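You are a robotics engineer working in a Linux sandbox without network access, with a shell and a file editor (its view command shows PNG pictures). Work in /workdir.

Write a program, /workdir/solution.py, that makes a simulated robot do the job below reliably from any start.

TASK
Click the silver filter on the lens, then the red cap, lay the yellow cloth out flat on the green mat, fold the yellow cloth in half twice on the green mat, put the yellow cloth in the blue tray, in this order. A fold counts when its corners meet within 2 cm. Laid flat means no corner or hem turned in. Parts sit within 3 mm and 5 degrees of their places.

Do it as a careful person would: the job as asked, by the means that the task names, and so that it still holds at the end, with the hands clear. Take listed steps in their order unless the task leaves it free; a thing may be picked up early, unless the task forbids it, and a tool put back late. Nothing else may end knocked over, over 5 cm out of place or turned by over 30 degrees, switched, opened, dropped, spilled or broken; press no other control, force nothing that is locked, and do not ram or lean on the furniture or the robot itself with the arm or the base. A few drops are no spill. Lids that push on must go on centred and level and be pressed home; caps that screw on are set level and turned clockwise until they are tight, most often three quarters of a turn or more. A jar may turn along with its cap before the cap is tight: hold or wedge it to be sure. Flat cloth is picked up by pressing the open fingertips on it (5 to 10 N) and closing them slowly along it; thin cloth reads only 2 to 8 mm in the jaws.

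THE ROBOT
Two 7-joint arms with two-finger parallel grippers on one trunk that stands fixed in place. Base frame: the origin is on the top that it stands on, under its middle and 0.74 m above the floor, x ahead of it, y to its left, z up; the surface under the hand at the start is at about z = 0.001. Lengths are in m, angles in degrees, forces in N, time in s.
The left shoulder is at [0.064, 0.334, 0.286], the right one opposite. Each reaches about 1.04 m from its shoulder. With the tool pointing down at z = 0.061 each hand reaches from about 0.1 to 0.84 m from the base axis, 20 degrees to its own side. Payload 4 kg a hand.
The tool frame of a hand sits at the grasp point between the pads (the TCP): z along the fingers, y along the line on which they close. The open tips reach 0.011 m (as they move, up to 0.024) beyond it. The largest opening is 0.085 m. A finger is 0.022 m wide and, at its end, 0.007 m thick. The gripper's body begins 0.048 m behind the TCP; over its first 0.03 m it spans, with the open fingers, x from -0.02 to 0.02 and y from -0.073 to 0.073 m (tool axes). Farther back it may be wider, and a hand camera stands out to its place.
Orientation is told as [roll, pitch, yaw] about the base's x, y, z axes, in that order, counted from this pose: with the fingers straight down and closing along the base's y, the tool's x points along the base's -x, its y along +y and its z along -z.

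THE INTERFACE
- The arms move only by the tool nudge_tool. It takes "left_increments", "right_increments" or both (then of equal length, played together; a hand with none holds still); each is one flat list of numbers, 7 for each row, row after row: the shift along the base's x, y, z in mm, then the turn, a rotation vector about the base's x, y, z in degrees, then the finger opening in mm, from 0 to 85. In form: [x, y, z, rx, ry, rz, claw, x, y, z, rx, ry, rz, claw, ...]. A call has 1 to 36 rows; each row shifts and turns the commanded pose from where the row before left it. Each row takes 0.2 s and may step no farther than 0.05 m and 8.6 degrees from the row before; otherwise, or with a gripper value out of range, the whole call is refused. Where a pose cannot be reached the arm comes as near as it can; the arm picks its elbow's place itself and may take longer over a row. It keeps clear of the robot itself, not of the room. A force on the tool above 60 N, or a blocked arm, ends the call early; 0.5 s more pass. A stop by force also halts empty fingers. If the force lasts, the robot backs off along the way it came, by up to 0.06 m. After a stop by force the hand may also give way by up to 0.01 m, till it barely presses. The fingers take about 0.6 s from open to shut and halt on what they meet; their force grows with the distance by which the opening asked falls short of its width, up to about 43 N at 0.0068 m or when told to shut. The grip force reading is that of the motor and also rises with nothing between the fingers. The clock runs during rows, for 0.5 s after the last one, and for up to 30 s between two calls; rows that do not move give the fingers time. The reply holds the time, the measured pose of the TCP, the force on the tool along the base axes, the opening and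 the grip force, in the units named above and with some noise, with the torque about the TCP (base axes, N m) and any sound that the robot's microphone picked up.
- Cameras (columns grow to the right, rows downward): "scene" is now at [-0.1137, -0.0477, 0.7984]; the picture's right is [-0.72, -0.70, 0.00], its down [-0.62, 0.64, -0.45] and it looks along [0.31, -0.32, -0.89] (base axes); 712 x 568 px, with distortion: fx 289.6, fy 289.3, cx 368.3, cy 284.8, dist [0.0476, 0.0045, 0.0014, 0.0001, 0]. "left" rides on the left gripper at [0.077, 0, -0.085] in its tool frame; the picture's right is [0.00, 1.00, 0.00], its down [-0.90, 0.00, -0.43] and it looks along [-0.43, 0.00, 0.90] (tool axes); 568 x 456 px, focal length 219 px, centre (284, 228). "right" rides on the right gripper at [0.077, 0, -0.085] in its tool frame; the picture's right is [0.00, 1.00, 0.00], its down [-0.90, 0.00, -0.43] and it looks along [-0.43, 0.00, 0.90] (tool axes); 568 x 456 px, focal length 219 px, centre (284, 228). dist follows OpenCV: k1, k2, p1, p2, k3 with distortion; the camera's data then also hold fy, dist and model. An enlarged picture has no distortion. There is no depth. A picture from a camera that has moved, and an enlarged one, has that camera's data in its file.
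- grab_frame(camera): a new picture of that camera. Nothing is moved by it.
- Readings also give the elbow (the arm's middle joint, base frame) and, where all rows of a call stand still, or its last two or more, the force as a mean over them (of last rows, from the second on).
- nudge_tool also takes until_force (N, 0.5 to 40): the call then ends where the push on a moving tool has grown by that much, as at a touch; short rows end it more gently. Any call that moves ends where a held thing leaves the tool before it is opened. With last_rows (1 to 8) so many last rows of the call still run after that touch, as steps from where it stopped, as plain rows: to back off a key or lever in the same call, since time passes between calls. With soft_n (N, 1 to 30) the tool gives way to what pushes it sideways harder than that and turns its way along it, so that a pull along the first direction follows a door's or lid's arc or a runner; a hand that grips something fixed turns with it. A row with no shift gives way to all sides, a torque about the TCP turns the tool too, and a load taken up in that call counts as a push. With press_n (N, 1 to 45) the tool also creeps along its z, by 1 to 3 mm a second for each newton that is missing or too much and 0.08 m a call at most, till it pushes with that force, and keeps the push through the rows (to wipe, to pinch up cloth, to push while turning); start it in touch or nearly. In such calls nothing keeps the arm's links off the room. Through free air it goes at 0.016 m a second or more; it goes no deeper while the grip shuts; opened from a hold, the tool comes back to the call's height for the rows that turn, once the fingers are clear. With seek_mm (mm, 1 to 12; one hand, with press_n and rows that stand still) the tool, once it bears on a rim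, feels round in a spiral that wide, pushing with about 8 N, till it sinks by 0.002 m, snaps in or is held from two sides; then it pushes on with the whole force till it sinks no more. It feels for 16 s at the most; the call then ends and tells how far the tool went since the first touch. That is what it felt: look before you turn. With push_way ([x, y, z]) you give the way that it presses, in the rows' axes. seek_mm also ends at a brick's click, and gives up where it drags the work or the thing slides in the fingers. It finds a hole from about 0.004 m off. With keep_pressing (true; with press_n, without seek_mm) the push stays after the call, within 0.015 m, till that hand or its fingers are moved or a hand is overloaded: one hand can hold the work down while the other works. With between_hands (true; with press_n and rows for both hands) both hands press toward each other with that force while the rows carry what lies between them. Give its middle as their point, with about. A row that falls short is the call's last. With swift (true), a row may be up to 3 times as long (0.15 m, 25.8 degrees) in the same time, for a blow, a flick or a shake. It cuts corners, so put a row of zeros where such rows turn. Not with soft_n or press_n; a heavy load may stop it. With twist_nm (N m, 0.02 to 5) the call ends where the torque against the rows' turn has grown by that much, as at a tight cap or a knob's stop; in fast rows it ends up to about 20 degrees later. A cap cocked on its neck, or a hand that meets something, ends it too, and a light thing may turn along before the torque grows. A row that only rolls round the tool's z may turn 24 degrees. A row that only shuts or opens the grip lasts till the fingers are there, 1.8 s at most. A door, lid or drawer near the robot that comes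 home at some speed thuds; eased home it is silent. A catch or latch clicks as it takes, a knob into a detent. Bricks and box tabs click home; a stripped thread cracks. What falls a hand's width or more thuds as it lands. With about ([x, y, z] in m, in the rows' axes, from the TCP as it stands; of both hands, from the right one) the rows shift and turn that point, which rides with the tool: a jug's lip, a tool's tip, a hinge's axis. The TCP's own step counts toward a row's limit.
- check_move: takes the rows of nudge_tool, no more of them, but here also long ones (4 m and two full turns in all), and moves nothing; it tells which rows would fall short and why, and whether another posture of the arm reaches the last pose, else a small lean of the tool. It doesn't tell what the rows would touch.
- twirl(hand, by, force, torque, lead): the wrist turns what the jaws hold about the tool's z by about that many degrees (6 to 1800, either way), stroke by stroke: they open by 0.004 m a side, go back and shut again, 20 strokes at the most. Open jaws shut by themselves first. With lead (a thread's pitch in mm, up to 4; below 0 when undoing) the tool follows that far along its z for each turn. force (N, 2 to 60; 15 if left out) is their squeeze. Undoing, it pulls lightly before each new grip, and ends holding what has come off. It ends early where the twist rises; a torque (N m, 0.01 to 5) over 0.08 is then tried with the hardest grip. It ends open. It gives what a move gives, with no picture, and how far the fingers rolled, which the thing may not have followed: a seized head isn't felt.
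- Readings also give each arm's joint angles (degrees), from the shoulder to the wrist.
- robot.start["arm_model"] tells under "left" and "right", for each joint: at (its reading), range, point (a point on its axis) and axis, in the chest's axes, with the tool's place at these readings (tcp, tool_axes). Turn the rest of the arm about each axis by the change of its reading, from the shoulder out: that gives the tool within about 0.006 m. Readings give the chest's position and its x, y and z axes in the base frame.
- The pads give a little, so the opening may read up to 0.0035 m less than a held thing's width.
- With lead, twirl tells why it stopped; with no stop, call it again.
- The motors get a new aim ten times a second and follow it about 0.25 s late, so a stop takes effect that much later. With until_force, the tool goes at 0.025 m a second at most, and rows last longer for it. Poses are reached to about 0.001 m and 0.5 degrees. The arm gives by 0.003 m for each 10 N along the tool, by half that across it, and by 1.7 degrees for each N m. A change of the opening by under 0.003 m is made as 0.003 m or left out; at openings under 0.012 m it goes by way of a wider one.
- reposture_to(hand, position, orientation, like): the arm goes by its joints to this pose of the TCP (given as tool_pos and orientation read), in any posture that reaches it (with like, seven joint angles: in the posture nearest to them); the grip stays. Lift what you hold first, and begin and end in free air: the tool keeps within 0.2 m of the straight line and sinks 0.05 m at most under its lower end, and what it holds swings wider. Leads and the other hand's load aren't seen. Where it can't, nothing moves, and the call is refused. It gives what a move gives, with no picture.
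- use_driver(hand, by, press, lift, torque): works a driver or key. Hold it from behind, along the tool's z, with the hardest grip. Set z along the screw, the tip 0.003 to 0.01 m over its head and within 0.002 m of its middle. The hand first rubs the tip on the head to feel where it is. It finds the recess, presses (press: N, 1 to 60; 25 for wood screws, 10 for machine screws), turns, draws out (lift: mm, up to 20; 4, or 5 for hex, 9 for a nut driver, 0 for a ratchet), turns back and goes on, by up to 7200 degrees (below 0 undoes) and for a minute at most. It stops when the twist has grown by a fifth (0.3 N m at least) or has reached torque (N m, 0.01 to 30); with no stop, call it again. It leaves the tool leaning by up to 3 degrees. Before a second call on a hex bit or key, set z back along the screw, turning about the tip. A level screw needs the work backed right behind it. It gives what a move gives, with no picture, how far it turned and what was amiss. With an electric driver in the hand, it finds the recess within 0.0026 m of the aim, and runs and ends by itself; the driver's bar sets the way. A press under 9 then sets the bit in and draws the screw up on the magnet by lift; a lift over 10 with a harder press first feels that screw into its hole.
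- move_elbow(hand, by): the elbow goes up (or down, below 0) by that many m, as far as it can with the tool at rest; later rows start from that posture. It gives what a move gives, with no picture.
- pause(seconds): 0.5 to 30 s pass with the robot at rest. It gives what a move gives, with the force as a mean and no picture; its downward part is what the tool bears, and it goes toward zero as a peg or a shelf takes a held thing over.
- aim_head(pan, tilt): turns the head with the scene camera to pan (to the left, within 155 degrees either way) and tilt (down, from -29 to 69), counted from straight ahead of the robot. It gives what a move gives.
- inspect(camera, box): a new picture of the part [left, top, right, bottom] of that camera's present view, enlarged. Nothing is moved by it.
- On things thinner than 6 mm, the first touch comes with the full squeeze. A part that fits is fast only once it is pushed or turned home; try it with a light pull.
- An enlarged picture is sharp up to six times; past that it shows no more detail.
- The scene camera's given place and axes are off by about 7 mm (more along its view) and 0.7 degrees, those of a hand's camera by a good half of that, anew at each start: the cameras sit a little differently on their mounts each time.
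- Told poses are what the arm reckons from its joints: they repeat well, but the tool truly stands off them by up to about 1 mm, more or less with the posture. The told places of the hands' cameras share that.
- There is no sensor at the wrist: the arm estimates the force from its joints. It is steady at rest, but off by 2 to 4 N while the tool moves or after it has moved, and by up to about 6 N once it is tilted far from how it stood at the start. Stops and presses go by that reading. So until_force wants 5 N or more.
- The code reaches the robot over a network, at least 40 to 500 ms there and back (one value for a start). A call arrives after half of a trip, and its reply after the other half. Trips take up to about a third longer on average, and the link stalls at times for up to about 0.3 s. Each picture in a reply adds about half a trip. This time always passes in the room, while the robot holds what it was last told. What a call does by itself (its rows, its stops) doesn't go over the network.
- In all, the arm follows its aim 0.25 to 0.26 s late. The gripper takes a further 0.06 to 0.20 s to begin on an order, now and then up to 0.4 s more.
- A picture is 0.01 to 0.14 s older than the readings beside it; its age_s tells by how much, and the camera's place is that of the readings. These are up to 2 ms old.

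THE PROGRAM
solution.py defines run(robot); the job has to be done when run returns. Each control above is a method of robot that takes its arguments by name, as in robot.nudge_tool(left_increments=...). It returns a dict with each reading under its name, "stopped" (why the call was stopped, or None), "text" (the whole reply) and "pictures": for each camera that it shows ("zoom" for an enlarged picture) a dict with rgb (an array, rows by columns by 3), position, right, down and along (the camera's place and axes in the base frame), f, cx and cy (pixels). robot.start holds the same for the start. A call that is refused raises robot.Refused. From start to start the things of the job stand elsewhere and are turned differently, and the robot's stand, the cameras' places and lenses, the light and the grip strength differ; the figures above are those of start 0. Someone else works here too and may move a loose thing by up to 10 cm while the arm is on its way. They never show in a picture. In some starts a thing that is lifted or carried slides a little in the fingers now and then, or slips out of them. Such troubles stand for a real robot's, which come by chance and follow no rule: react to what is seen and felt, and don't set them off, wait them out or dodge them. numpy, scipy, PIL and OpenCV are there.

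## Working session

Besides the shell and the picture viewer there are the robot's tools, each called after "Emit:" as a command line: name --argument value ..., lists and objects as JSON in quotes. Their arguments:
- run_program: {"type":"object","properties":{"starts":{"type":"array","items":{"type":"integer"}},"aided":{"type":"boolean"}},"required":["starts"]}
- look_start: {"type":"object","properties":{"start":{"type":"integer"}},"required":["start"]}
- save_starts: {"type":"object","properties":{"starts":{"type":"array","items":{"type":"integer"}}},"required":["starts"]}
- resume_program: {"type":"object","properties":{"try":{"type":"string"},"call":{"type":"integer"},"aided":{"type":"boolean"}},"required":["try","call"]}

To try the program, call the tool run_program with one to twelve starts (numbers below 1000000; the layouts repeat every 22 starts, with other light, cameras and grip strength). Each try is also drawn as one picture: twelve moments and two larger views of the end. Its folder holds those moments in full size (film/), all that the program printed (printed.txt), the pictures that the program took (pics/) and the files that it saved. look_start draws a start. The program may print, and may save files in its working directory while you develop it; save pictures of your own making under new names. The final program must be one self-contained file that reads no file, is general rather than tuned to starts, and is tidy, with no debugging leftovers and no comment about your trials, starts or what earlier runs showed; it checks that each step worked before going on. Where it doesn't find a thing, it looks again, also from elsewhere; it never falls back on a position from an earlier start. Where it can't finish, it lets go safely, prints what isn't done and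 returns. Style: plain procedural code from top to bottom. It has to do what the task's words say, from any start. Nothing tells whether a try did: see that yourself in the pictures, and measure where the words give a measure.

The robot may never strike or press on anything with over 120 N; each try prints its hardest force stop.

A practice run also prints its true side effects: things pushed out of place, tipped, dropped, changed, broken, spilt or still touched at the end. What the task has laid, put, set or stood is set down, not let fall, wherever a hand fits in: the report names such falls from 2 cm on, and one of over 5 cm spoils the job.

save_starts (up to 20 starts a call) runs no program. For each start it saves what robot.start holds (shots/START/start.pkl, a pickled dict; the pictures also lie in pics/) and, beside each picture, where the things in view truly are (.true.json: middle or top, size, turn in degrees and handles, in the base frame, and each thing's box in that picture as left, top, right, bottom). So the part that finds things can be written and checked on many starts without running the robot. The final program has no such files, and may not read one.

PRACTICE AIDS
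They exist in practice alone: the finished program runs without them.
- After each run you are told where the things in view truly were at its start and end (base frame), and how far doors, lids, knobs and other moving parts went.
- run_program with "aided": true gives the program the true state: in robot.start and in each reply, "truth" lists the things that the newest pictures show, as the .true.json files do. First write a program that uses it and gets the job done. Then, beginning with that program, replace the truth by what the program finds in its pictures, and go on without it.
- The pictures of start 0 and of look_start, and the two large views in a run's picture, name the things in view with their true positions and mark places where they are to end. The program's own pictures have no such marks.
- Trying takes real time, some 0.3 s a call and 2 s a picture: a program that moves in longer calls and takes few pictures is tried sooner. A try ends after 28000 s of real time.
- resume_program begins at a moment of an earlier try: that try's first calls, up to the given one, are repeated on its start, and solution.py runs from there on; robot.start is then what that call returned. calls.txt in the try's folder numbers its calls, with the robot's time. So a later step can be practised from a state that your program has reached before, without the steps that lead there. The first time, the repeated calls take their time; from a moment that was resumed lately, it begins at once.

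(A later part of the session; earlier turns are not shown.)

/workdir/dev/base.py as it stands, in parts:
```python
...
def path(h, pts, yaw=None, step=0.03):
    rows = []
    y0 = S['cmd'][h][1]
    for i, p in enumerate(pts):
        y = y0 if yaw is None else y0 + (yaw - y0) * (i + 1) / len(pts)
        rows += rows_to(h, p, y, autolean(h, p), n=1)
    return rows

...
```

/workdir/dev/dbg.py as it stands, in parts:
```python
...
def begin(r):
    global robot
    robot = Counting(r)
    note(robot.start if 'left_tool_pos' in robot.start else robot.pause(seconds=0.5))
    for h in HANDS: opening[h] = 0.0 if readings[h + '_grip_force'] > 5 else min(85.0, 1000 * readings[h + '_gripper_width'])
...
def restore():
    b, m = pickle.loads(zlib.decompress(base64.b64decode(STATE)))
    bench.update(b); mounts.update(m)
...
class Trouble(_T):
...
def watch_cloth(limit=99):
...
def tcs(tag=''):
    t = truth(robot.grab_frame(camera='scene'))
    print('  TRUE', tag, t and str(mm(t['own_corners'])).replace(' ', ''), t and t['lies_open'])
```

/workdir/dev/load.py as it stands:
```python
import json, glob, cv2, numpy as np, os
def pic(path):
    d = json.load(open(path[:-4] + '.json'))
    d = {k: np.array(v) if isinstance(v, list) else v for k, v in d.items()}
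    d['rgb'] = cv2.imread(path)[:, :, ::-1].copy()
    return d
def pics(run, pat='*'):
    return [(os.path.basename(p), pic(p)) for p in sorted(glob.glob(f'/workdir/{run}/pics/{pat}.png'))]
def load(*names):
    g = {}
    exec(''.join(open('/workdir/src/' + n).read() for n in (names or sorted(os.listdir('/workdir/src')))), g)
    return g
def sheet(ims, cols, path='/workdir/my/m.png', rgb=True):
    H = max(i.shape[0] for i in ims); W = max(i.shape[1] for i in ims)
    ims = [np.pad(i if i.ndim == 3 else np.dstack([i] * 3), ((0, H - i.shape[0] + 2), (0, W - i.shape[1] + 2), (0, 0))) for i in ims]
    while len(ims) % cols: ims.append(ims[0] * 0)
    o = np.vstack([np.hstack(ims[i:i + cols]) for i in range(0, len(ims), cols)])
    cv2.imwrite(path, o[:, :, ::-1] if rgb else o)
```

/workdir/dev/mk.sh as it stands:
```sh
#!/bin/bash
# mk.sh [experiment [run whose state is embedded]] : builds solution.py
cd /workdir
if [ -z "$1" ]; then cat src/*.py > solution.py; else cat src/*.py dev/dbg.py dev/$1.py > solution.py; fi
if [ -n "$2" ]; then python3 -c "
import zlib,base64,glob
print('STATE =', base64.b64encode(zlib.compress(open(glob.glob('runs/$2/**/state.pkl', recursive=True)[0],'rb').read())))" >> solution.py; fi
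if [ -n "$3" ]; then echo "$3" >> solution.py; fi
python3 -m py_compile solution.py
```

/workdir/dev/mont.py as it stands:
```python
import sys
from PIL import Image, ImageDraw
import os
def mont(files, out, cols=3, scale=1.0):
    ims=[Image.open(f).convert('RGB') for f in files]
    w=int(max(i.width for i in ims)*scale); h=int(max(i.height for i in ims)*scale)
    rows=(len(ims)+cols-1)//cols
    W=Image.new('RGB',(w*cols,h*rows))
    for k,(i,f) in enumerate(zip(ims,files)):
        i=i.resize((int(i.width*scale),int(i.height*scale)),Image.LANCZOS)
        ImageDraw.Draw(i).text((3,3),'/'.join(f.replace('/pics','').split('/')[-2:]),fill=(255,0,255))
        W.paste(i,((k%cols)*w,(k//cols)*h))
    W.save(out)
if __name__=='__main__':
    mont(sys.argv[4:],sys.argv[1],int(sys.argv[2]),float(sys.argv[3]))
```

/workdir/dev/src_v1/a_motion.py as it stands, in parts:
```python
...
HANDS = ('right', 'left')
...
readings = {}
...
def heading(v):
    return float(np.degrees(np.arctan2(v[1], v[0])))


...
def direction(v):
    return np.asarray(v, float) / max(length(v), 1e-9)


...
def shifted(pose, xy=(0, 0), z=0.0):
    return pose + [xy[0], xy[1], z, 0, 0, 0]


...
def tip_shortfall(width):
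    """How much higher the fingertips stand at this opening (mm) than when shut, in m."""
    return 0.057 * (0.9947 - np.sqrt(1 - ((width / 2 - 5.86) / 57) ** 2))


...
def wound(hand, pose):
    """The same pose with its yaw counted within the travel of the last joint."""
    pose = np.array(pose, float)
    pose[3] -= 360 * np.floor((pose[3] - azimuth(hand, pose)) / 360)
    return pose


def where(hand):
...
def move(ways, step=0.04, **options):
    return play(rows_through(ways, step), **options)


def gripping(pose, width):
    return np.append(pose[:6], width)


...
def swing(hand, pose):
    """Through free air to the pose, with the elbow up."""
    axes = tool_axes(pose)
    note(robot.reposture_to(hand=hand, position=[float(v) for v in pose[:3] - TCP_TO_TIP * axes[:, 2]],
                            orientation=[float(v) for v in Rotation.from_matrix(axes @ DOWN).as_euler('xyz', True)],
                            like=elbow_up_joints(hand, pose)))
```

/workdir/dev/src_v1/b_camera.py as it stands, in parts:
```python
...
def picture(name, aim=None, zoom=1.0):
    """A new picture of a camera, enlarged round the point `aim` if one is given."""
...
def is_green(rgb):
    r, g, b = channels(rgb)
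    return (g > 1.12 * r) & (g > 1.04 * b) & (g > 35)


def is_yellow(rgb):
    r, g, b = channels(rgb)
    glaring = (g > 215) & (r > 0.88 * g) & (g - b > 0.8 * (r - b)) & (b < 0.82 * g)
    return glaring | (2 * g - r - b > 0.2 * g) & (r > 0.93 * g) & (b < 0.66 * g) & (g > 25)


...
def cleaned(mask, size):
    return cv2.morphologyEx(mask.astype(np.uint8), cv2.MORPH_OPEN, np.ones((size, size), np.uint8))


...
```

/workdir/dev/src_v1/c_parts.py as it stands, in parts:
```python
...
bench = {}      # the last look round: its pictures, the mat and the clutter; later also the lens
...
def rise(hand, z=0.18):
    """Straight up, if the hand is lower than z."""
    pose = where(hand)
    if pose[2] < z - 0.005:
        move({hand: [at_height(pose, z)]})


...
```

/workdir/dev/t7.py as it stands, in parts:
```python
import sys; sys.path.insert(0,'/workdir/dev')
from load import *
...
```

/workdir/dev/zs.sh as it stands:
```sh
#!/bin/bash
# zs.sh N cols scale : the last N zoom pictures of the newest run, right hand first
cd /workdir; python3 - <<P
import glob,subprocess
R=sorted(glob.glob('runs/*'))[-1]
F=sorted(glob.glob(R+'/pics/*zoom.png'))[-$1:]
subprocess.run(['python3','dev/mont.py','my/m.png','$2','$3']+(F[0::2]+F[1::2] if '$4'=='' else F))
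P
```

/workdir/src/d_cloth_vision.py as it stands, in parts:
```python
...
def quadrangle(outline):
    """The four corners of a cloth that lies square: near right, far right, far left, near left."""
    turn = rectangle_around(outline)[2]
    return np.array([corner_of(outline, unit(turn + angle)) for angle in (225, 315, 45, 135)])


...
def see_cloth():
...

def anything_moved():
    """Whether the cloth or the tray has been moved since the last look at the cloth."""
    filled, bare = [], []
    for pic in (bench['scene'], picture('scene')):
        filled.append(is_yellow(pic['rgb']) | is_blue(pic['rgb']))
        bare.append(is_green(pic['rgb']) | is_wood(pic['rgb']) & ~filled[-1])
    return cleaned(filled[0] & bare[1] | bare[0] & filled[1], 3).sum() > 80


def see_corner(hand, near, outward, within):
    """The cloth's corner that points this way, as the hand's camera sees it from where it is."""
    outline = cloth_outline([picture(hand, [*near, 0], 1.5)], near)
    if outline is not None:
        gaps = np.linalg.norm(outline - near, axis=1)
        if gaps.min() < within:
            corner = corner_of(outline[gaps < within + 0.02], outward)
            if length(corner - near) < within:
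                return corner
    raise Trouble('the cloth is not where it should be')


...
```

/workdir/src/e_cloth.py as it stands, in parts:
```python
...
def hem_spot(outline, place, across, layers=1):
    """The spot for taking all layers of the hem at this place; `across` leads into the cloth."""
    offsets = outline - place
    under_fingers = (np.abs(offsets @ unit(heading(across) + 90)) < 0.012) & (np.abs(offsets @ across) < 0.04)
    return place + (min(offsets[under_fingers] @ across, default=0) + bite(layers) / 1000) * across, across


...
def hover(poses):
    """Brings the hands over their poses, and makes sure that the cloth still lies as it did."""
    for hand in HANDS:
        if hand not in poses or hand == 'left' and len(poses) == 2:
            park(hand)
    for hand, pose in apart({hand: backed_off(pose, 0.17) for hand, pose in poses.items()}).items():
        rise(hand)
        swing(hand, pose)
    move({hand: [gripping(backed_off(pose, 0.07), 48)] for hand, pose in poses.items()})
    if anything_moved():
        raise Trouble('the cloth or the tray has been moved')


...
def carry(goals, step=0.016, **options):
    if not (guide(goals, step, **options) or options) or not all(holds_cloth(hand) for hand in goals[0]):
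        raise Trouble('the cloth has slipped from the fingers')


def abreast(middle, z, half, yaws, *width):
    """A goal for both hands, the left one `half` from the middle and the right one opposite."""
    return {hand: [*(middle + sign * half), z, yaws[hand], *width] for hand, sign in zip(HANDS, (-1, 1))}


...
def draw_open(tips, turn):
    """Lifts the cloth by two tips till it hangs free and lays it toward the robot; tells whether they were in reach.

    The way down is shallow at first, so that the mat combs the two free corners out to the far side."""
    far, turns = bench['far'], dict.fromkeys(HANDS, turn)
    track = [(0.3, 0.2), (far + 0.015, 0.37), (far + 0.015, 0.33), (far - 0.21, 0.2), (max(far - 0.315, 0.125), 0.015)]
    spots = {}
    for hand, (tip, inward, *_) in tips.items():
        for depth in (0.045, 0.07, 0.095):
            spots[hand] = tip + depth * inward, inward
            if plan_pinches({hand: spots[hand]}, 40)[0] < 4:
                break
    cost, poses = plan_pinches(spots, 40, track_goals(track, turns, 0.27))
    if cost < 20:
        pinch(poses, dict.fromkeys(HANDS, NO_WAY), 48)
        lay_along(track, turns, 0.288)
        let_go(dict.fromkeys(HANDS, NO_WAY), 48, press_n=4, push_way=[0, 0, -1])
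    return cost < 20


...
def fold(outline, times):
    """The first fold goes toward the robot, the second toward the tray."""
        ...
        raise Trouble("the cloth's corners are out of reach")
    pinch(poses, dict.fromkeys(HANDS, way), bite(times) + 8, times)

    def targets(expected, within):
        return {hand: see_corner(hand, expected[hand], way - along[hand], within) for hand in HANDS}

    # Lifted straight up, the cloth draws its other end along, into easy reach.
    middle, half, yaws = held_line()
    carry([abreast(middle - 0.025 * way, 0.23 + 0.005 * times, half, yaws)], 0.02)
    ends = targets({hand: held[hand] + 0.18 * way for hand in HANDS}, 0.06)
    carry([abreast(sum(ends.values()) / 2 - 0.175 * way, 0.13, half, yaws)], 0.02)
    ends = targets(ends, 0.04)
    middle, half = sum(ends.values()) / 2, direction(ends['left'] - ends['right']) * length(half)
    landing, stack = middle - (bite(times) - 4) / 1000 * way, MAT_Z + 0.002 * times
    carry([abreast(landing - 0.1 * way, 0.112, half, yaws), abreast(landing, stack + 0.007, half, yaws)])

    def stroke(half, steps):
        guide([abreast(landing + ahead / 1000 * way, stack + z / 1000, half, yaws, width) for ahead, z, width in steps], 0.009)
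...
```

View /workdir/my/m.png

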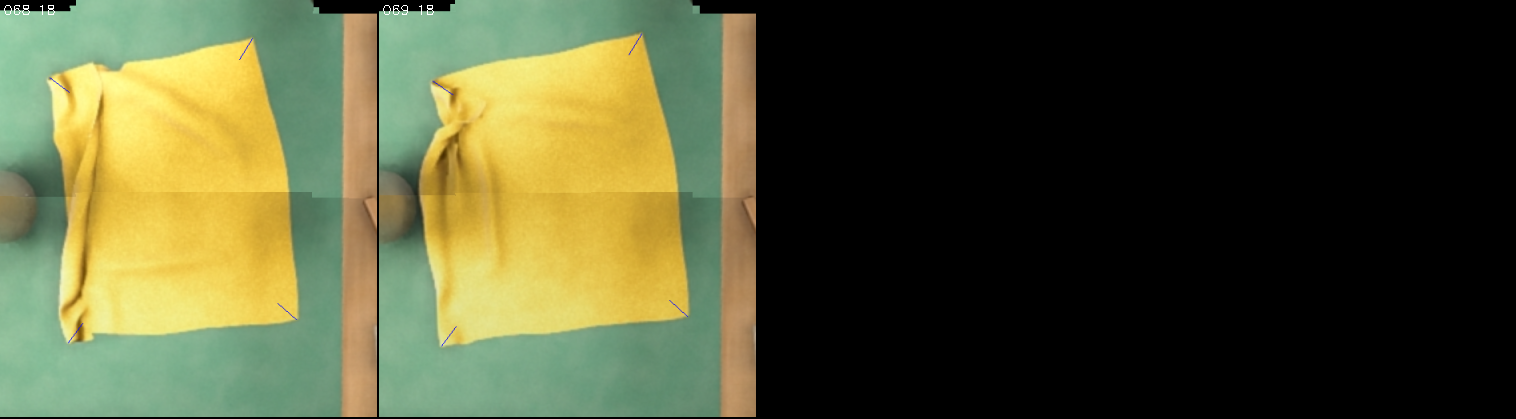

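```bash
cd /workdir && for n in 17 18 19 20 21 22; do echo "== e$n"; cat dev/e$n.py | cut -c1-200; done; for r in 028 029 030 031 032 033 034 035 036; do echo "== $r"; tail -n 4 runs/${r}_start0/printed.txt | cut -c1-220; done
```

```text
== e17
def fold2(A, B, yaws, yaws_end, u, lift_at, lift, targets, m=0.042, d=0.029, side=(0.013, 0.013), op=34):
    a = ang(u); v = (B - A) / np.linalg.norm(B - A); U = np.array([*u, 0])
    PA, PB = A + (d - op / 2000) * u + side[0] * v, B + (d - op / 2000) * u - side[1] * v
    move({'right': [W('right', [0.3, -0.45, 0.14], 200), W('right', [*PA, 0.12], yaws[0])], 'left': [W('left', [0.45, -0.1, 0.14], 120), W('left', [*(PB + [0, 0.12]), 0.12], yaws[1])]})
    say('right'); say('left')
    grab2({'right': (PA, yaws[0], a), 'left': (PB, yaws[1], a)}, op=op)
    corners()
    snap('right', [*A, 0], 2); snap('left', [*B, 0], 2)
    pr, pl = tip_of('right'), tip_of('left')
    half = (pl - pr) / 2 * [1, 1, 0]
    def pair(ms, step=0.016, yw=(None, None)):
        ms = poly((tip_of('right') + tip_of('left')) / 2, ms, 0.06)
        y0 = S['cmd']['right'][1]; y1 = y0 if yw[0] is None else yw[0]
        r = move({'right': [W('right', p - half, y0 + (y1 - y0) * (i + 1) / len(ms), [0, 0]) for i, p in enumerate(ms)], 'left': [W('left', p + half, None, lean_along('left', p + half, [0, -1])) for p
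        say('right'); say('left')
        if r['stopped']: raise SystemExit
    pair([[*lift_at, lift]], 0.02)
    snap('scene', [0.4, -0.3, 0.1], 2.2)
    TA, TB = targets()
    mid = np.array([*(TA + TB) / 2, 0])
    pair([mid - 0.17 * U + [0, 0, 0.14]], 0.02)
    TA, TB = targets()
    v = (TB - TA) / np.linalg.norm(TB - TA)
    mid = np.array([*((TA + TB) / 2 + v * (side[0] - side[1]) / 2), 0])
    half = np.array([*v, 0]) * np.linalg.norm(half)
    pair([mid - (m + 0.1) * U + [0, 0, 0.115], mid - m * U + [0, 0, 0.016]], yw=yaws_end)
    snap('scene', [0.35, -0.3, 0.0], 2.5)
    corners()
    T = {h: tip_of(h) for h in BASE}
    rows = {}
    for h in BASE:
        e = T[h] + U * 0.047 + [0, 0, 0.0]
        le = lean_along('left', e, [0, -1]) if h == 'left' else None
        rows[h] = trows(h, T[h] + U * 0.004, grip=12, n=1) + trows(h, T[h] + U * 0.015 + [0, 0, 0.002], grip=30, n=2) + trows(h, e, None, le, n=4) + trows(h, e + [0, 0, 0.06], n=3)
    play(**rows)
    say('right'); say('left')
    snap('right', T['right'] + 0.04 * U, 2); snap('left', T['left'] + 0.04 * U, 2)

def run(robot):
    init(robot)
    C = corners(); Q = sil(); print(Q)
    KL, KR = (C[2] + C[3]) / 2, (C[0] + C[1]) / 2
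    FL, FR = nearest(Q, KL + [0.175, 0]), nearest(Q, KR + [0.175, 0])
    u = KR + FR - KL - FL; u /= np.linalg.norm(u); a = ang(u) % 360
    def targets():
        C = corners(); K = (C[0] + C[1]) / 2
        return K, K + FL - KL
    fold2(KL, FL, (a + 90, a - 90), (345, None), u, (KL + FL) / 2 + [0.005, 0.01], 0.245, targets, side=(0.013, 0.01))
    go('left', [0.4, -0.1, 0.25])
    overview(c=(0.33, -0.33))
    gaps([(1, 0), (2, 3), (3, 0), (2, 1)])
== e18
def run(robot):
    init(robot)
    S['grip'] = {h: 0.0 for h in BASE}
    C = corners()
    U = np.array([0, -1.0, 0])
    T = {h: tip_of(h) for h in BASE}
    rows = {}
    for h in BASE:
        e = (T[h] + U * 0.055) * [1, 1, 0] + [0, 0, ZS]
        le = lean_along('left', e, [0, -1]) if h == 'left' else None
        rows[h] = trows(h, T[h] + U * 0.004, grip=12, n=1) + trows(h, T[h] + U * 0.012, grip=24, n=2) + trows(h, e, None, le, n=5) + trows(h, e + [0, 0, 0.06], n=3)
    play(**rows)
    snap('right', T['right'] + 0.04 * U, 2); snap('left', T['left'] + 0.04 * U, 2)
    gaps([(1, 0), (2, 3), (3, 0), (2, 1)])
ZS = 0.011
== e19
def run(robot):
    init(robot)
    C = corners()
    K = C.mean(0)
    go('left', [0.4, -0.1, 0.2]); go('left', [0.4, 0.2, 0.3])
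    a = 45; u = unit(a); op = 50; d = 0.042
    P = K + (d - op / 2000) * u
    move({'right': [W('right', [0.33, -0.45, 0.14], 250), W('right', [*P, 0.12], a + 90)]})
    grab2({'right': (P, a + 90, a)}, op=op)
    snap('right', [*K, 0], 2)
    t = tip_of('right')
    print('bite', t, K)
    move({'right': [W('right', [*(t[:2] + 0.03 * u), 0.11]), W('right', [*(t[:2] + 0.12 * u), 0.22]), W('right', [*(t[:2] + 0.15 * u), 0.29])]}, 0.02)
    snap('scene', [0.38, -0.3, 0.15], 2.5)
    T = np.array([0.14, -0.83]); a2 = 42; u = unit(a2)
    E = T - (0.125 - d) * u
    move({'right': [W('right', [0.36, -0.55, 0.29], a2 + 90), W('right', [*(E + 0.2 * u), 0.28], a2 + 90)]}, 0.025)
    snap('scene', [0.2, -0.75, 0.1], 3)
    move({'right': [W('right', [*(E + 0.17 * u), 0.22]), W('right', [*(E + 0.10 * u), 0.17]), W('right', [*(E + 0.04 * u), 0.09]), W('right', [*E, 0.014])]}, 0.016)
    snap('right', [*T, 0], 1.5)
    say('right')
    release2({'right': a2}, op=50)
    snap('right', [*E, 0], 2)
    go('right', [0.14, -0.78, 0.3], 90, [0, -20], grip=85)
    snap('right', [*T, 0], 1.6)
    gaps([(1, 0), (2, 3), (3, 0), (2, 1)])
== e20
def run(robot):
    init(robot)
    C = corners()
    K = C.mean(0)
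    go('left', [0.4, -0.1, 0.2]); go('left', [0.4, 0.2, 0.3])
    op = OP
    P = K + OFF
    move({'right': [W('right', [0.33, -0.45, 0.14], 250), W('right', [*P, 0.12], YAW)]})
    grab2({'right': (P, YAW, None)}, op=op, press=10)
    snap('right', [*P, 0], 1.5); snap('scene', [*P, 0], 4)
    t = tip_of('right')
    move({'right': [W('right', [*t[:2], 0.13])]}, 0.02)
    snap('scene', [*P, 0.08], 4)
    T = np.array([0.14, -0.83]); E = T + OFF - 0.088
    move({'right': [W('right', [0.33, -0.55, 0.13]), W('right', [*E, 0.13], YAW - 3)]}, 0.03)
    snap('right', [*T, 0], 1.5)
    move({'right': [W('right', [*E, 0.014])]}, 0.012)
    snap('right', [*T, 0], 1.5)
    say('right')
    release2({'right': None}, op=op)
    go('right', [0.14, -0.78, 0.3], 90, [0, -20], grip=85)
    snap('right', [*T, 0], 2)
    gaps([(1, 0), (2, 3), (3, 0), (2, 1)])
OP = 85; YAW = 180; OFF = np.array([0.088, 0.088])
== e21
def run(robot):
    init(robot)
    C = corners()
    K = C.mean(0)
    go('left', [0.4, -0.1, 0.2]); go('left', [0.4, 0.2, 0.3])
    op = OP
    P = K + OFF
    move({'right': [W('right', [0.33, -0.45, 0.14], 250), W('right', [*P, 0.12], YAW)]})
    grab2({'right': (P, YAW, 90)}, op=op, press=10)
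    snap('scene', [*P, 0], 4)
    t = tip_of('right')
    move({'right': [W('right', [t[0], t[1] + 0.01, 0.07]), W('right', [t[0], t[1] + 0.01, 0.17])]}, 0.02)
    snap('scene', [*P, 0.08], 4)
    T = np.array([0.14, -0.83]); E = T + t[:2] - K - [0.088, 0.092]
    move({'right': [W('right', [0.33, -0.55, 0.17]), W('right', [*(E + [0, 0.12]), 0.17], YAW - 3)]}, 0.03)
    snap('right', [*T, 0], 1.5)
    move({'right': [W('right', [*(E + [0, 0.10]), 0.12]), W('right', [*(E + [0, 0.04]), 0.07]), W('right', [*E, 0.014])]}, 0.012)
    snap('right', [*T, 0], 1.5)
    say('right')
    release2({'right': 90}, op=op)
    go('right', [0.14, -0.78, 0.3], 90, [0, -20], grip=85)
    snap('right', [*T, 0], 2)
    gaps([(1, 0), (2, 3), (3, 0), (2, 1)])
OP = 60; YAW = 180; OFF = np.array([0.075, 0.048])
== e22
def run(robot):
    init(robot)
    C = corners()
    K = C.mean(0)
    go('left', [0.4, -0.1, 0.2]); go('left', [0.4, 0.2, 0.3])
    op = 44
    P = K + [0.02, 0.036 - op / 2000]
    move({'right': [W('right', [0.33, -0.45, 0.14], 250), W('right', [*P, 0.12], YAW)]})
    grab3('right', P, YAW, 90, op=op, press=12, tilt=5, base=[0, 0])
    snap('scene', [*P, 0], 6); snap('right', [*P, 0], 2)
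    t = tip_of('right')
    T = np.array([0.14, -0.83]); E = T + t[:2] - K - [0.088, 0.092]
    move({'right': [W('right', [t[0], t[1] - 0.03, 0.03]), W('right', [t[0] + 0.005, t[1] - 0.15, 0.045], YAW + 40), W('right', [*(E + [0.22, 0.25]), 0.055], YAW + 25)]}, 0.02)
    snap('scene', [0.3, -0.55, 0.0], 3)
    move({'right': [W('right', [*(E + [0.16, 0.17]), 0.055], YAW + 5), W('right', [*(E + [0.05, 0.05]), 0.05], YAW - 3)]}, 0.02)
    snap('right', [*T, 0], 1.3)
    move({'right': [W('right', [*E, 0.012])]}, 0.012)
    snap('right', [*T, 0], 1.3)
    say('right')
    release2({'right': 90}, op=op)
    go('right', [0.14, -0.78, 0.3], 90, [0, -20], grip=85)
    snap('right', [*T, 0], 2)
    gaps([(1, 0), (2, 3), (3, 0), (2, 1)])
YAW = 180
== 028
   cloth [[0.294, -0.377, 0.006], [0.297, -0.374, 0.012], [0.312, -0.196, 0.234], [0.482, -0.202, 0.118]] 0.27 top 0.25
   ! 144.2 ['stops so far: 2, the hardest at 77 N']
   cloth [[0.294, -0.377, 0.006], [0.297, -0.374, 0.012], [0.303, -0.161, 0.109], [0.476, -0.132, 0.004]] 0.34 top 0.132
   ! 147.9 ['stops so far: 3, the hardest at 77 N', 'stopped in row 13 (right hand): the force on the tool passed its limit at 60 N (the readings are from after the stop) (hand on the other arm); the commanded pose is no
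== 029
   ! 7.6 ['stops so far: 1']
 t 7.6 left [ 0.3313 -0.2761  0.167 ] yaw -0.1 [  0.  -84.9] F [-0.7, 0.4, 1.4] w 0.0343 0.0 q [4.2, 99.6, -79.2, 111.9, 14.0, -27.6, 176.3]
 t 7.6 right [ 0.33   -0.2935  0.4428] yaw 90.1 [  0.  -14.9] F [-2.5, -2.2, 0.3] w 0.0853 0.0 q [35.2, -3.0, 11.3, 86.3, 14.5, 102.3, -111.4]
   ! 11.2 ['the left upper arm leant on something, up to 10 N', 'stops so far: 1']
== 030
   cloth [[0.281, -0.374, 0.006], [0.286, -0.374, 0.011], [0.283, -0.36, 0.023], [0.282, -0.356, 0.022]] 0.26 top 0.028
   cloth [[0.281, -0.374, 0.006], [0.286, -0.374, 0.011], [0.283, -0.36, 0.023], [0.282, -0.356, 0.022]] 0.26 top 0.028
   cloth [[0.281, -0.374, 0.006], [0.286, -0.374, 0.011], [0.283, -0.36, 0.023], [0.282, -0.356, 0.022]] 0.26 top 0.028
GAPS [[5.0, 0.0, 5.0], [1.0, -4.0, 1.0], [1.0, 18.0, 16.0], [-3.0, 14.0, 12.0]] 0.26 0.028
== 031
   cloth [[0.281, -0.374, 0.006], [0.287, -0.373, 0.015], [0.284, -0.325, 0.02], [0.281, -0.324, 0.014]] 0.26 top 0.035
   cloth [[0.28, -0.374, 0.005], [0.286, -0.374, 0.011], [0.28, -0.37, 0.01], [0.282, -0.37, 0.017]] 0.25 top 0.026
   cloth [[0.28, -0.374, 0.005], [0.286, -0.374, 0.011], [0.28, -0.37, 0.01], [0.282, -0.37, 0.017]] 0.25 top 0.026
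GAPS [[6.0, 0.0, 6.0], [-2.0, 0.0, -7.0], [2.0, 4.0, 12.0], [-6.0, 4.0, -1.0]] 0.25 0.026
== 032
   cloth [[0.281, -0.374, 0.006], [0.287, -0.373, 0.015], [0.284, -0.325, 0.02], [0.281, -0.324, 0.014]] 0.26 top 0.035
   cloth [[0.28, -0.379, 0.005], [0.286, -0.378, 0.012], [0.279, -0.375, 0.014], [0.291, -0.371, 0.02]] 0.25 top 0.026
   cloth [[0.28, -0.379, 0.005], [0.286, -0.378, 0.012], [0.279, -0.375, 0.014], [0.291, -0.371, 0.02]] 0.25 top 0.026
GAPS [[6.0, 1.0, 7.0], [-12.0, -4.0, -6.0], [11.0, 8.0, 15.0], [-7.0, 3.0, 2.0]] 0.25 0.026
== 033
unpinch t 195.5 right [ 0.0597 -0.902   0.0281] yaw 132.4 [0.2 0.1] F [-3.0, -0.5, 4.3] w 0.0503 1.0 q [-84.1, 52.6, 11.6, 78.4, -12.3, 50.3, 51.5]
   cloth [[0.125, -0.672, 0.01], [0.066, -0.9, 0.015], [0.051, -0.893, 0.015], [0.05, -0.889, 0.021]] 0.27 top 0.049
   cloth [[0.125, -0.672, 0.01], [0.066, -0.9, 0.015], [0.051, -0.893, 0.015], [0.05, -0.889, 0.021]] 0.27 top 0.049
GAPS [[-59.0, -228.0, 5.0], [1.0, -4.0, -6.0], [-75.0, -217.0, 11.0], [-15.0, 7.0, 0.0]] 0.27 0.049
== 034
 t 188.1 right [ 0.1408 -0.8297  0.0403] yaw 177.1 [-0.  -0.1] F [-1.7, 0.1, 5.9] w 0.0051 26.0 q [-77.6, 44.7, 5.4, 93.6, -5.7, 41.8, 82.8]
unpinch t 197.4 right [ 0.1402 -0.8295  0.0183] yaw 177.1 [-0.1  0.1] F [-0.8, -2.8, 2.7] w 0.0853 0.7 q [-77.8, 47.1, 5.1, 93.9, -5.8, 39.3, 82.9]
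   cloth [[0.044, -0.828, 0.005], [0.065, -0.855, 0.005], [0.045, -0.899, 0.005], [0.045, -0.906, 0.005]] 0.2 top 0.048
GAPS [[21.0, -27.0, 0.0], [0.0, 7.0, 0.0], [1.0, -78.0, 0.0], [-20.0, -44.0, 0.0]] 0.2 0.048
== 035
 t 187.9 right [ 0.1287 -0.8461  0.0388] yaw 177.0 [0.1 0.2] F [-2.7, -1.4, 1.7] w 0.0054 31.3 q [-80.4, 46.4, 3.8, 90.0, -4.2, 44.0, 83.0]
unpinch t 191.3 right [ 0.1291 -0.8769  0.0257] yaw 177.0 [0.2 0.4] F [-2.6, -1.0, 4.2] w 0.0609 1.3 q [-81.0, 50.7, 3.7, 83.0, -4.2, 46.8, 83.3]
   cloth [[0.119, -0.557, 0.003], [0.144, -0.57, 0.003], [0.063, -0.844, 0.005], [0.053, -0.881, 0.005]] 0.45 top 0.038
GAPS [[25.0, -13.0, 0.0], [10.0, 37.0, 0.0], [-66.0, -324.0, 2.0], [-81.0, -274.0, 2.0]] 0.45 0.038
== 036
 t 186.8 right [ 0.0731 -0.8893  0.0385] yaw 176.6 [ 0.2 -0. ] F [-2.4, -1.5, 3.4] w 0.0041 42.7 q [-97.7, 51.7, -16.2, 80.6, 16.3, 50.0, 73.4]
unpinch t 189.8 right [ 0.0735 -0.9107  0.0321] yaw 176.6 [0.2 0.2] F [-2.2, 0.8, 2.4] w 0.0439 0.2 q [-97.1, 54.6, -16.0, 75.2, 16.2, 52.7, 74.3]
   cloth [[0.058, -0.91, 0.013], [0.062, -0.917, 0.01], [0.056, -0.91, 0.034], [0.06, -0.91, 0.037]] 0.26 top 0.037
GAPS [[4.0, -7.0, -3.0], [-4.0, 0.0, -3.0], [2.0, 0.0, 24.0], [-6.0, 7.0, 24.0]] 0.26 0.037
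```

```bash
cd /workdir && python3 - <<'E'
import re
p='src/e_cloth.py'; s=open(p).read()
s=s.replace("track = [(0.3, 0.2), (far + 0.015, 0.37), (far + 0.015, 0.33), (far - 0.21, 0.2), (max(far - 0.315, 0.125), 0.015)]",
"track = [(0.3, 0.2), (far + 0.015, 0.34), (far + 0.015, 0.29), (far - 0.075, 0.247), (far - 0.218, 0.17),\n             (max(far - 0.315, 0.125), 0.015)]")
s=s.replace("""    if anything_moved():
        raise Trouble('the cloth or the tray has been moved')""","""    if cloth_has_moved():
        raise Trouble('the cloth has been moved')""")
open(p,'w').write(s)
p='src/d_cloth_vision.py'; s=open(p).read()
a=s.index('def anything_moved'); b=s.index('def see_corner')
s=s[:a]+'''def cloth_has_moved():
    """Whether, since the last look at the cloth, it has both left some of the mat and covered some."""
    before, now = bench['scene']['rgb'], picture('scene')['rgb']
    return min(cleaned(is_yellow(a) & is_green(b) & ~is_yellow(b), 3).sum() for a, b in ((before, now), (now, before))) > 25


'''+s[b:]
open(p,'w').write(s)
E
cat > dev/t8.py <<'E'
import sys; sys.path.insert(0,'/workdir/dev')
from load import *
g=load(); globals().update(g)
for run in sys.argv[1:]:
    P=pics('runs/'+run,'*scene')
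    out=[]
    for (n,a),(m,b) in zip(P,P[1:]):
        A,B=a['rgb'],b['rgb']
        out.append((n[:3],[int(cleaned(is_yellow(a) & is_green(b) & ~is_yellow(b), 3).sum()) for a,b in ((A,B),(B,A))]))
    print(run,str(out).replace(' ','').replace("'",''))
E
python3 dev/t8.py 067_start1 067_start5 067_start21 067_start15
cat > dev/q15.py <<'E'
def grasp(h, O, inset, bite, gap, t0, t1, force, shots=True):
    corner, beside, behind = quadrangle(O)[[0, 1, 3]]
    inward, along = direction(behind - corner), direction(beside - corner)
    edge = hem_spot(O, corner + inset * along, inward, 4)[0] - 0.038 * inward
    w0 = bite + gap
    yaw = heading(inward) - 90
    def at(w, z=0.0):
        tilt = t0 + (t1 - t0) * (w0 - max(w, 12)) / (w0 - 12)
        return gripping(wound(h, [*(edge + (bite - w / 2) / 1000 * inward), 0.007 + z - tip_shortfall(w), yaw, *(tilt * inward)]), w)
    rise(h); swing(h, at(w0, 0.15)[:6])
    move({h: [at(w0, z) for z in (0.03, 0.012, 0.006, 0)]})
    P = dict(press_n=force, push_way=[0, 0, -1])
    move({h: [at(w0)] * 5}, **P)
    def shot(tag):
        picture(h, where(h)[:3] + [0, 0, 0.008], 6); print(tag, readings[h + '_gripper_width'], where(h)[2].round(4), np.round(readings[h + '_moment'], 2), end=' | ')
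    z0 = where(h)[2] - at(w0)[2]
    shot('down')
    for w in [*np.linspace(w0, 12, 5)[1:], 0]:
        move({h: [at(w, z0)]}, **P); shot(round(w))
    for dz in (0.006, 0.025):
        move({h: [shifted(where(h), z=dz)]}, 0.012); shot('up')
    tcs()
def run(r):
    begin(r); restore()
    O = see_cloth()
    grasp('right', O, *ARGS)
E
dev/mk.sh q15 067_start15 "ARGS=(0.02,38,8,3.7,10,12)"
```

```text
067_start1 [(000,[0,0]),(005,[0,0]),(011,[0,0]),(017,[0,0]),(020,[0,0]),(029,[0,0]),(035,[44,1387]),(049,[0,0]),(060,[0,0]),(066,[0,0]),(069,[0,0]),(078,[0,0]),(083,[704,708]),(094,[0,0]),(104,[0,0]),(109,[83,546]),(124,[0,0]),(134,[0,0]),(138,[0,0]),(141,[12,0]),(149,[0,0]),(153,[823,228]),(163,[0,0]),(173,[0,0])]
067_start5 [(000,[0,0]),(005,[0,0]),(011,[0,0]),(017,[0,0]),(020,[0,0]),(029,[0,0]),(035,[0,0]),(038,[0,0]),(047,[0,0]),(053,[0,0]),(056,[0,0]),(065,[0,0]),(071,[0,0]),(074,[0,0]),(083,[0,0]),(088,[0,0]),(091,[0,0]),(099,[0,0]),(104,[347,1500]),(115,[0,0]),(125,[0,9]),(130,[9,0]),(133,[0,0]),(141,[0,0])]
067_start21 [(000,[0,0]),(005,[0,0]),(014,[0,97]),(020,[97,0]),(023,[62,0]),(034,[0,139]),(040,[139,0]),(043,[40,0]),(054,[0,95]),(059,[95,0]),(062,[12,0]),(074,[0,149]),(079,[149,9]),(082,[39,0]),(092,[0,143]),(097,[143,30]),(100,[111,0]),(110,[0,160]),(115,[160,0]),(118,[44,0]),(128,[0,125]),(132,[116,9]),(135,[45,0]),(145,[0,0])]
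067_start15 [(000,[0,0]),(005,[0,0]),(011,[0,0]),(017,[46,1429]),(031,[0,0]),(042,[0,0]),(048,[0,0]),(051,[0,0]),(060,[0,0]),(065,[0,1475]),(077,[0,0]),(087,[0,0]),(093,[3242,0]),(108,[0,0]),(116,[0,0]),(121,[1455,0]),(134,[0,0]),(142,[0,0]),(147,[1987,0]),(158,[0,0]),(165,[0,0]),(168,[0,0]),(175,[0,0])]
```

Emit:
resume_program --try "runs/067_start15" --call 116 --aided true

```text
start 15: the program ran to its end; ended at 415 s after 24 calls; force stops 0; side effects: none; picture: runs/070_start15/film.png
truly, at the start (base frame, m): zoom lens middle [0.247, -0.045, 0.034], turned 142.0 degrees; silver filter middle [0.051, 0.086, 0.011], turned 100.0 degrees; red cap middle [0.146, 0.046, 0.007], turned -160.0 degrees; yellow cloth middle [0.268, -0.36, 0.012], its own corners [[0.114, -0.404, 0.015], [0.227, -0.571, 0.003], [0.367, -0.287, 0.003], [0.376, -0.183, 0.011]], 43% lying open; green mat top [0.228, -0.33, 0.002], turned 90.0 degrees; lens tray top [0.156, -0.736, 0.004], turned -89.0 degrees; white stock carton middle [0.558, -0.5, 0.038], turned -84.0 degrees; white stock carton middle [0.57, -0.578, 0.038], turned -93.0 degrees; white stock carton middle [0.563, -0.14, 0.03], turned -86.0 degrees; white stock carton middle [0.558, -0.656, 0.038], turned -88.0 degrees; dust blower middle [0.568, -0.27, 0.063], turned 90.0 degrees; dusting brush middle [0.548, -0.381, 0.004], turned -65.0 degrees; white stock carton middle [0.57, -0.734, 0.038], turned -99.0 degrees
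truly, at the end (base frame, m): zoom lens middle [0.247, -0.045, 0.034], turned 142.0 degrees; silver filter middle [0.051, 0.086, 0.011], turned 100.0 degrees; red cap middle [0.146, 0.046, 0.007], turned -160.0 degrees; yellow cloth middle [0.348, -0.262, 0.007], its own corners [[0.261, -0.346, 0.003], [0.26, -0.339, 0.006], [0.259, -0.348, 0.015], [0.269, -0.341, 0.021]], 26% lying open; green mat top [0.228, -0.33, 0.002], turned 90.0 degrees; lens tray top [0.156, -0.736, 0.004], turned -89.0 degrees; dusting brush middle [0.548, -0.381, 0.004], turned -65.0 degrees; dust blower middle [0.568, -0.27, 0.063], turned 90.0 degrees; white stock carton middle [0.558, -0.5, 0.038], turned -84.0 degrees; white stock carton middle [0.563, -0.14, 0.03], turned -86.0 degrees; wiring chart middle [0.517, 0.415, 0.133], turned -90.0 degrees; white stock carton middle [0.57, -0.578, 0.038], turned -93.0 degrees; blue patch plug middle [0.138, 0.195, 0.008], turned -25.0 degrees; green patch plug middle [0.103, 0.22, 0.008], turned -25.0 degrees; white stock carton middle [0.558, -0.656, 0.038], turned -88.0 degrees; blue tray middle [0.156, -0.736, 0.014], turned -89.0 degrees
   ! 400.9 ['right hand out of reach, approached as far as the arm can: row 4 (row 4: joint 4, 7 at its end (1 is at the 
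   ! 401.8 ['right hand out of reach, approached as far as the arm can: row 1 (row 1: joint 4, 7 at its end (1 is at the 
down 0.0463 0.0404 [ 0.11 -0.09  0.13] |    ! 403.6 ['right hand out of reach, approached as far as the arm can: row 1 (row 1: joint 4, 7 at its end (1 is at the 
38 0.0372 0.0409 [-0.11  0.07  0.01] |    ! 405.4 ['right hand out of reach, approached as far as the arm can: row 1 (row 1: joint 4, 7 at its end (1 is at the 
29 0.0293 0.0418 [ 0.18 -0.06  0.04] | 20 0.0204 0.0437 [0.18 0.1  0.04] |    ! 409.0 ['right hand out of reach, approached as far as the arm can: row 1 (row 1: joint 4, 7 at its end (1 is at the 
12 0.0125 0.0435 [0.04 0.   0.05] |    ! 410.8 ['right hand out of reach, approached as far as the arm can: row 1 (row 1: joint 4, 7 at its end (1 is at the 
0 0.0 0.0436 [0.19 0.01 0.05] | up 0.0 0.0497 [-0.2   0.14  0.01] | up 0.0 0.0745 [-0.07 -0.09 -0.08] |   TRUE  [[261,-346,3],[260,-339,6],[259,-348,15],[269,-341,21]] 0.26
```

```bash
cd /workdir && dev/zs.sh 8 4 0.7 x
```

```text
(no output)
```

View /workdir/my/m.png

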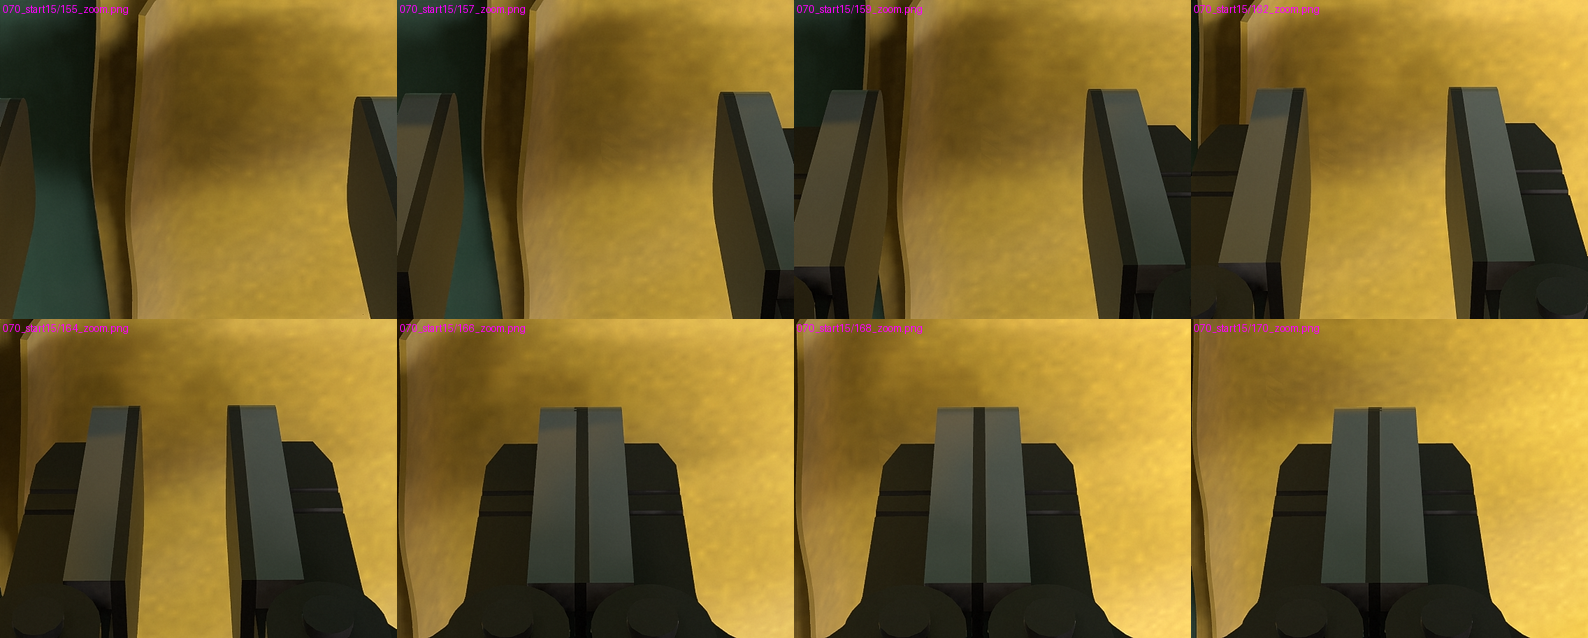

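```bash
cd /workdir && python3 - <<'E'
p='src/e_cloth.py'; s=open(p).read()
s=s.replace("""    carry([abreast(middle - 0.025 * way, 0.23 + 0.005 * times, half, yaws)], 0.02)
    ends = targets({hand: held[hand] + 0.18 * way for hand in HANDS}, 0.06)""",
"""    back = 0.025 if times == 2 else np.clip(bench['far'] + 0.014 - middle[0], 0, 0.15)
    carry([abreast(middle - back * way, 0.23 + 0.005 * times, half, yaws)], 0.02)
    ends = targets({hand: held[hand] + (0.205 - back) * way for hand in HANDS}, 0.06)""")
open(p,'w').write(s)
E
cat > dev/q16.py <<'E'
def run(r):
    begin(r); restore(); watch_cloth(99)
    for t in FOLDS:
        fold(see_cloth(), t)
    see_cloth()
E
dev/mk.sh q16 067_start15 "FOLDS=(1,2)"
```

```text
(no output)
```

Emit:
resume_program --try "runs/067_start15" --call 69 --aided true

```text
start 15: the program ran to its end; ended at 396 s after 54 calls; force stops 0; side effects: none; picture: runs/071_start15/film.png
truly, at the start (base frame, m): zoom lens middle [0.247, -0.045, 0.034], turned 142.0 degrees; silver filter middle [0.051, 0.086, 0.011], turned 100.0 degrees; red cap middle [0.146, 0.046, 0.007], turned -160.0 degrees; yellow cloth middle [0.268, -0.36, 0.012], its own corners [[0.114, -0.404, 0.015], [0.227, -0.571, 0.003], [0.367, -0.287, 0.003], [0.376, -0.183, 0.011]], 43% lying open; green mat top [0.228, -0.33, 0.002], turned 90.0 degrees; lens tray top [0.156, -0.736, 0.004], turned -89.0 degrees; white stock carton middle [0.558, -0.5, 0.038], turned -84.0 degrees; white stock carton middle [0.57, -0.578, 0.038], turned -93.0 degrees; white stock carton middle [0.563, -0.14, 0.03], turned -86.0 degrees; white stock carton middle [0.558, -0.656, 0.038], turned -88.0 degrees; dust blower middle [0.568, -0.27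, 0.063], turned 90.0 degrees; dusting brush middle [0.548, -0.381, 0.004], turned -65.0 degrees; white stock carton middle [0.57, -0.734, 0.038], turned -99.0 degrees
truly, at the end (base frame, m): zoom lens middle [0.247, -0.045, 0.034], turned 142.0 degrees; silver filter middle [0.051, 0.086, 0.011], turned 100.0 degrees; red cap middle [0.146, 0.046, 0.007], turned -160.0 degrees; yellow cloth middle [0.376, -0.267, 0.007], its own corners [[0.29, -0.351, 0.003], [0.292, -0.348, 0.006], [0.289, -0.351, 0.016], [0.296, -0.345, 0.022]], 27% lying open; green mat top [0.228, -0.33, 0.002], turned 90.0 degrees; lens tray top [0.156, -0.736, 0.004], turned -89.0 degrees; wiring chart middle [0.517, 0.415, 0.133], turned -90.0 degrees; white stock carton middle [0.558, -0.5, 0.038], turned -84.0 degrees; blue patch plug middle [0.138, 0.195, 0.008], turned -25.0 degrees; dusting brush middle [0.548, -0.381, 0.004], turned -65.0 degrees; dust blower middle [0.568, -0.27, 0.063], turned 90.0 degrees; green patch plug middle [0.103, 0.22, 0.008], turned -25.0 degrees; white stock carton middle [0.57, -0.578, 0.038], turned -93.0 degrees; yellow patch plug middle [0.068, 0.175, 0.008], turned -25.0 degrees
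  228 see_cloth #7 (a1.009,[344,353,343,356],(0.99,[[111,-516,3],[460,-504,5],[457,-157,6],[109,-161,3]]))
    fold [(427,-459,271,0,0),(425,-206,271,0,0)] [32, 28]
  315 see_cloth #31 (a0.524,[175,357,177,350],(0.51,[[306,-519,3],[311,-514,14],[290,-168,14],[295,-166,3]]))
    fold [(312,-196,362,0,0),(449,-182,182,6,0)]    ! 339.7 ['left hand out of reach, approached as far as the arm can: row 4 (row 4: the arm would meet the other arm; sh
[60, 32]
  394 see_cloth #54 (a0.264,[176,172,182,163],(0.27,[[290,-351,3],[292,-348,6],[289,-351,16],[296,-345,22]]))
```

```bash
cd /workdir && sed -n 98,125p runs/071_start15/calls.txt | cut -c1-200 | tr '\n' ';'; dev/mk.sh q15 071_start15 "ARGS=(0.02,38,8,3.7,10,12)"
```

```text
98 315.3 s reposture_to;99 315.5 s grab_frame;100 316.9 s grab_frame;101 330.5 s reposture_to;102 338.0 s reposture_to;103 339.7 s nudge_tool;104 340.0 s grab_frame;105 341.9 s nudge_tool;106 344.8 s nudge_tool;107 348.1 s nudge_tool;108 348.4 s inspect;109 349.5 s inspect;110 352.3 s nudge_tool;111 352.5 s inspect;112 353.5 s inspect;113 357.6 s nudge_tool;114 360.8 s nudge_tool;115 364.4 s nudge_tool;116 364.7 s grab_frame;117 372.5 s reposture_to;118 374.5 s nudge_tool;119 390.7 s reposture_to;120 391.0 s grab_frame;121 394.4 s reposture_to;122 394.7 s grab_frame;123 396.2 s grab_frame;
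```

Emit:
resume_program --try "runs/071_start15" --call 123 --aided true

```text
start 15: the program ran to its end; ended at 425 s after 24 calls; force stops 0; side effects: lens cloth is still touched; picture: runs/072_start15/film.png
truly, at the start (base frame, m): zoom lens middle [0.247, -0.045, 0.034], turned 142.0 degrees; silver filter middle [0.051, 0.086, 0.011], turned 100.0 degrees; red cap middle [0.146, 0.046, 0.007], turned -160.0 degrees; yellow cloth middle [0.268, -0.36, 0.012], its own corners [[0.114, -0.404, 0.015], [0.227, -0.571, 0.003], [0.367, -0.287, 0.003], [0.376, -0.183, 0.011]], 43% lying open; green mat top [0.228, -0.33, 0.002], turned 90.0 degrees; lens tray top [0.156, -0.736, 0.004], turned -89.0 degrees; white stock carton middle [0.558, -0.5, 0.038], turned -84.0 degrees; white stock carton middle [0.57, -0.578, 0.038], turned -93.0 degrees; white stock carton middle [0.563, -0.14, 0.03], turned -86.0 degrees; white stock carton middle [0.558, -0.656, 0.038], turned -88.0 degrees; dust blower middle [0.568, -0.27, 0.063], turned 90.0 degrees; dusting brush middle [0.548, -0.381, 0.004], turned -65.0 degrees; white stock carton middle [0.57, -0.734, 0.038], turned -99.0 degrees
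truly, at the end (base frame, m): zoom lens middle [0.247, -0.045, 0.034], turned 142.0 degrees; silver filter middle [0.051, 0.086, 0.011], turned 100.0 degrees; red cap middle [0.146, 0.046, 0.007], turned -160.0 degrees; yellow cloth middle [0.37, -0.264, 0.012], its own corners [[0.295, -0.316, 0.03], [0.29, -0.318, 0.042], [0.288, -0.32, 0.057], [0.293, -0.319, 0.059]], 24% lying open; green mat top [0.228, -0.33, 0.002], turned 90.0 degrees; lens tray top [0.156, -0.736, 0.004], turned -89.0 degrees; dusting brush middle [0.548, -0.381, 0.004], turned -65.0 degrees; dust blower middle [0.568, -0.27, 0.063], turned 90.0 degrees; white stock carton middle [0.558, -0.5, 0.038], turned -84.0 degrees; white stock carton middle [0.563, -0.14, 0.03], turned -86.0 degrees; wiring chart middle [0.517, 0.415, 0.133], turned -90.0 degrees; white stock carton middle [0.57, -0.578, 0.038], turned -93.0 degrees; blue patch plug middle [0.138, 0.195, 0.008], turned -25.0 degrees; green patch plug middle [0.103, 0.22, 0.008], turned -25.0 degrees; white stock carton middle [0.558, -0.656, 0.038], turned -88.0 degrees; blue tray middle [0.156, -0.736, 0.014], turned -89.0 degrees
down 0.0468 0.0018 [-0.06  0.25  0.1 ] | 38 0.0388 0.0027 [ 0.05  0.11 -0.01] | 29 0.0293 0.0037 [ 0.   -0.03 -0.02] | 20 0.0196 0.0045 [0.08 0.29 0.03] | 12 0.0104 0.005 [0.18 0.11 0.07] | 0 0.0036 0.0053 [0.2  0.05 0.1 ] | up 0.0036 0.0068 [ 0.23 -0.06  0.  ] | up 0.0036 0.0309 [ 0.03 -0.04 -0.2 ] |   TRUE  [[295,-316,30],[290,-318,42],[288,-320,57],[293,-319,59]] 0.24
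```

```bash
cd /workdir && dev/zs.sh 8 4 0.7 x
```

```text
(no output)
```

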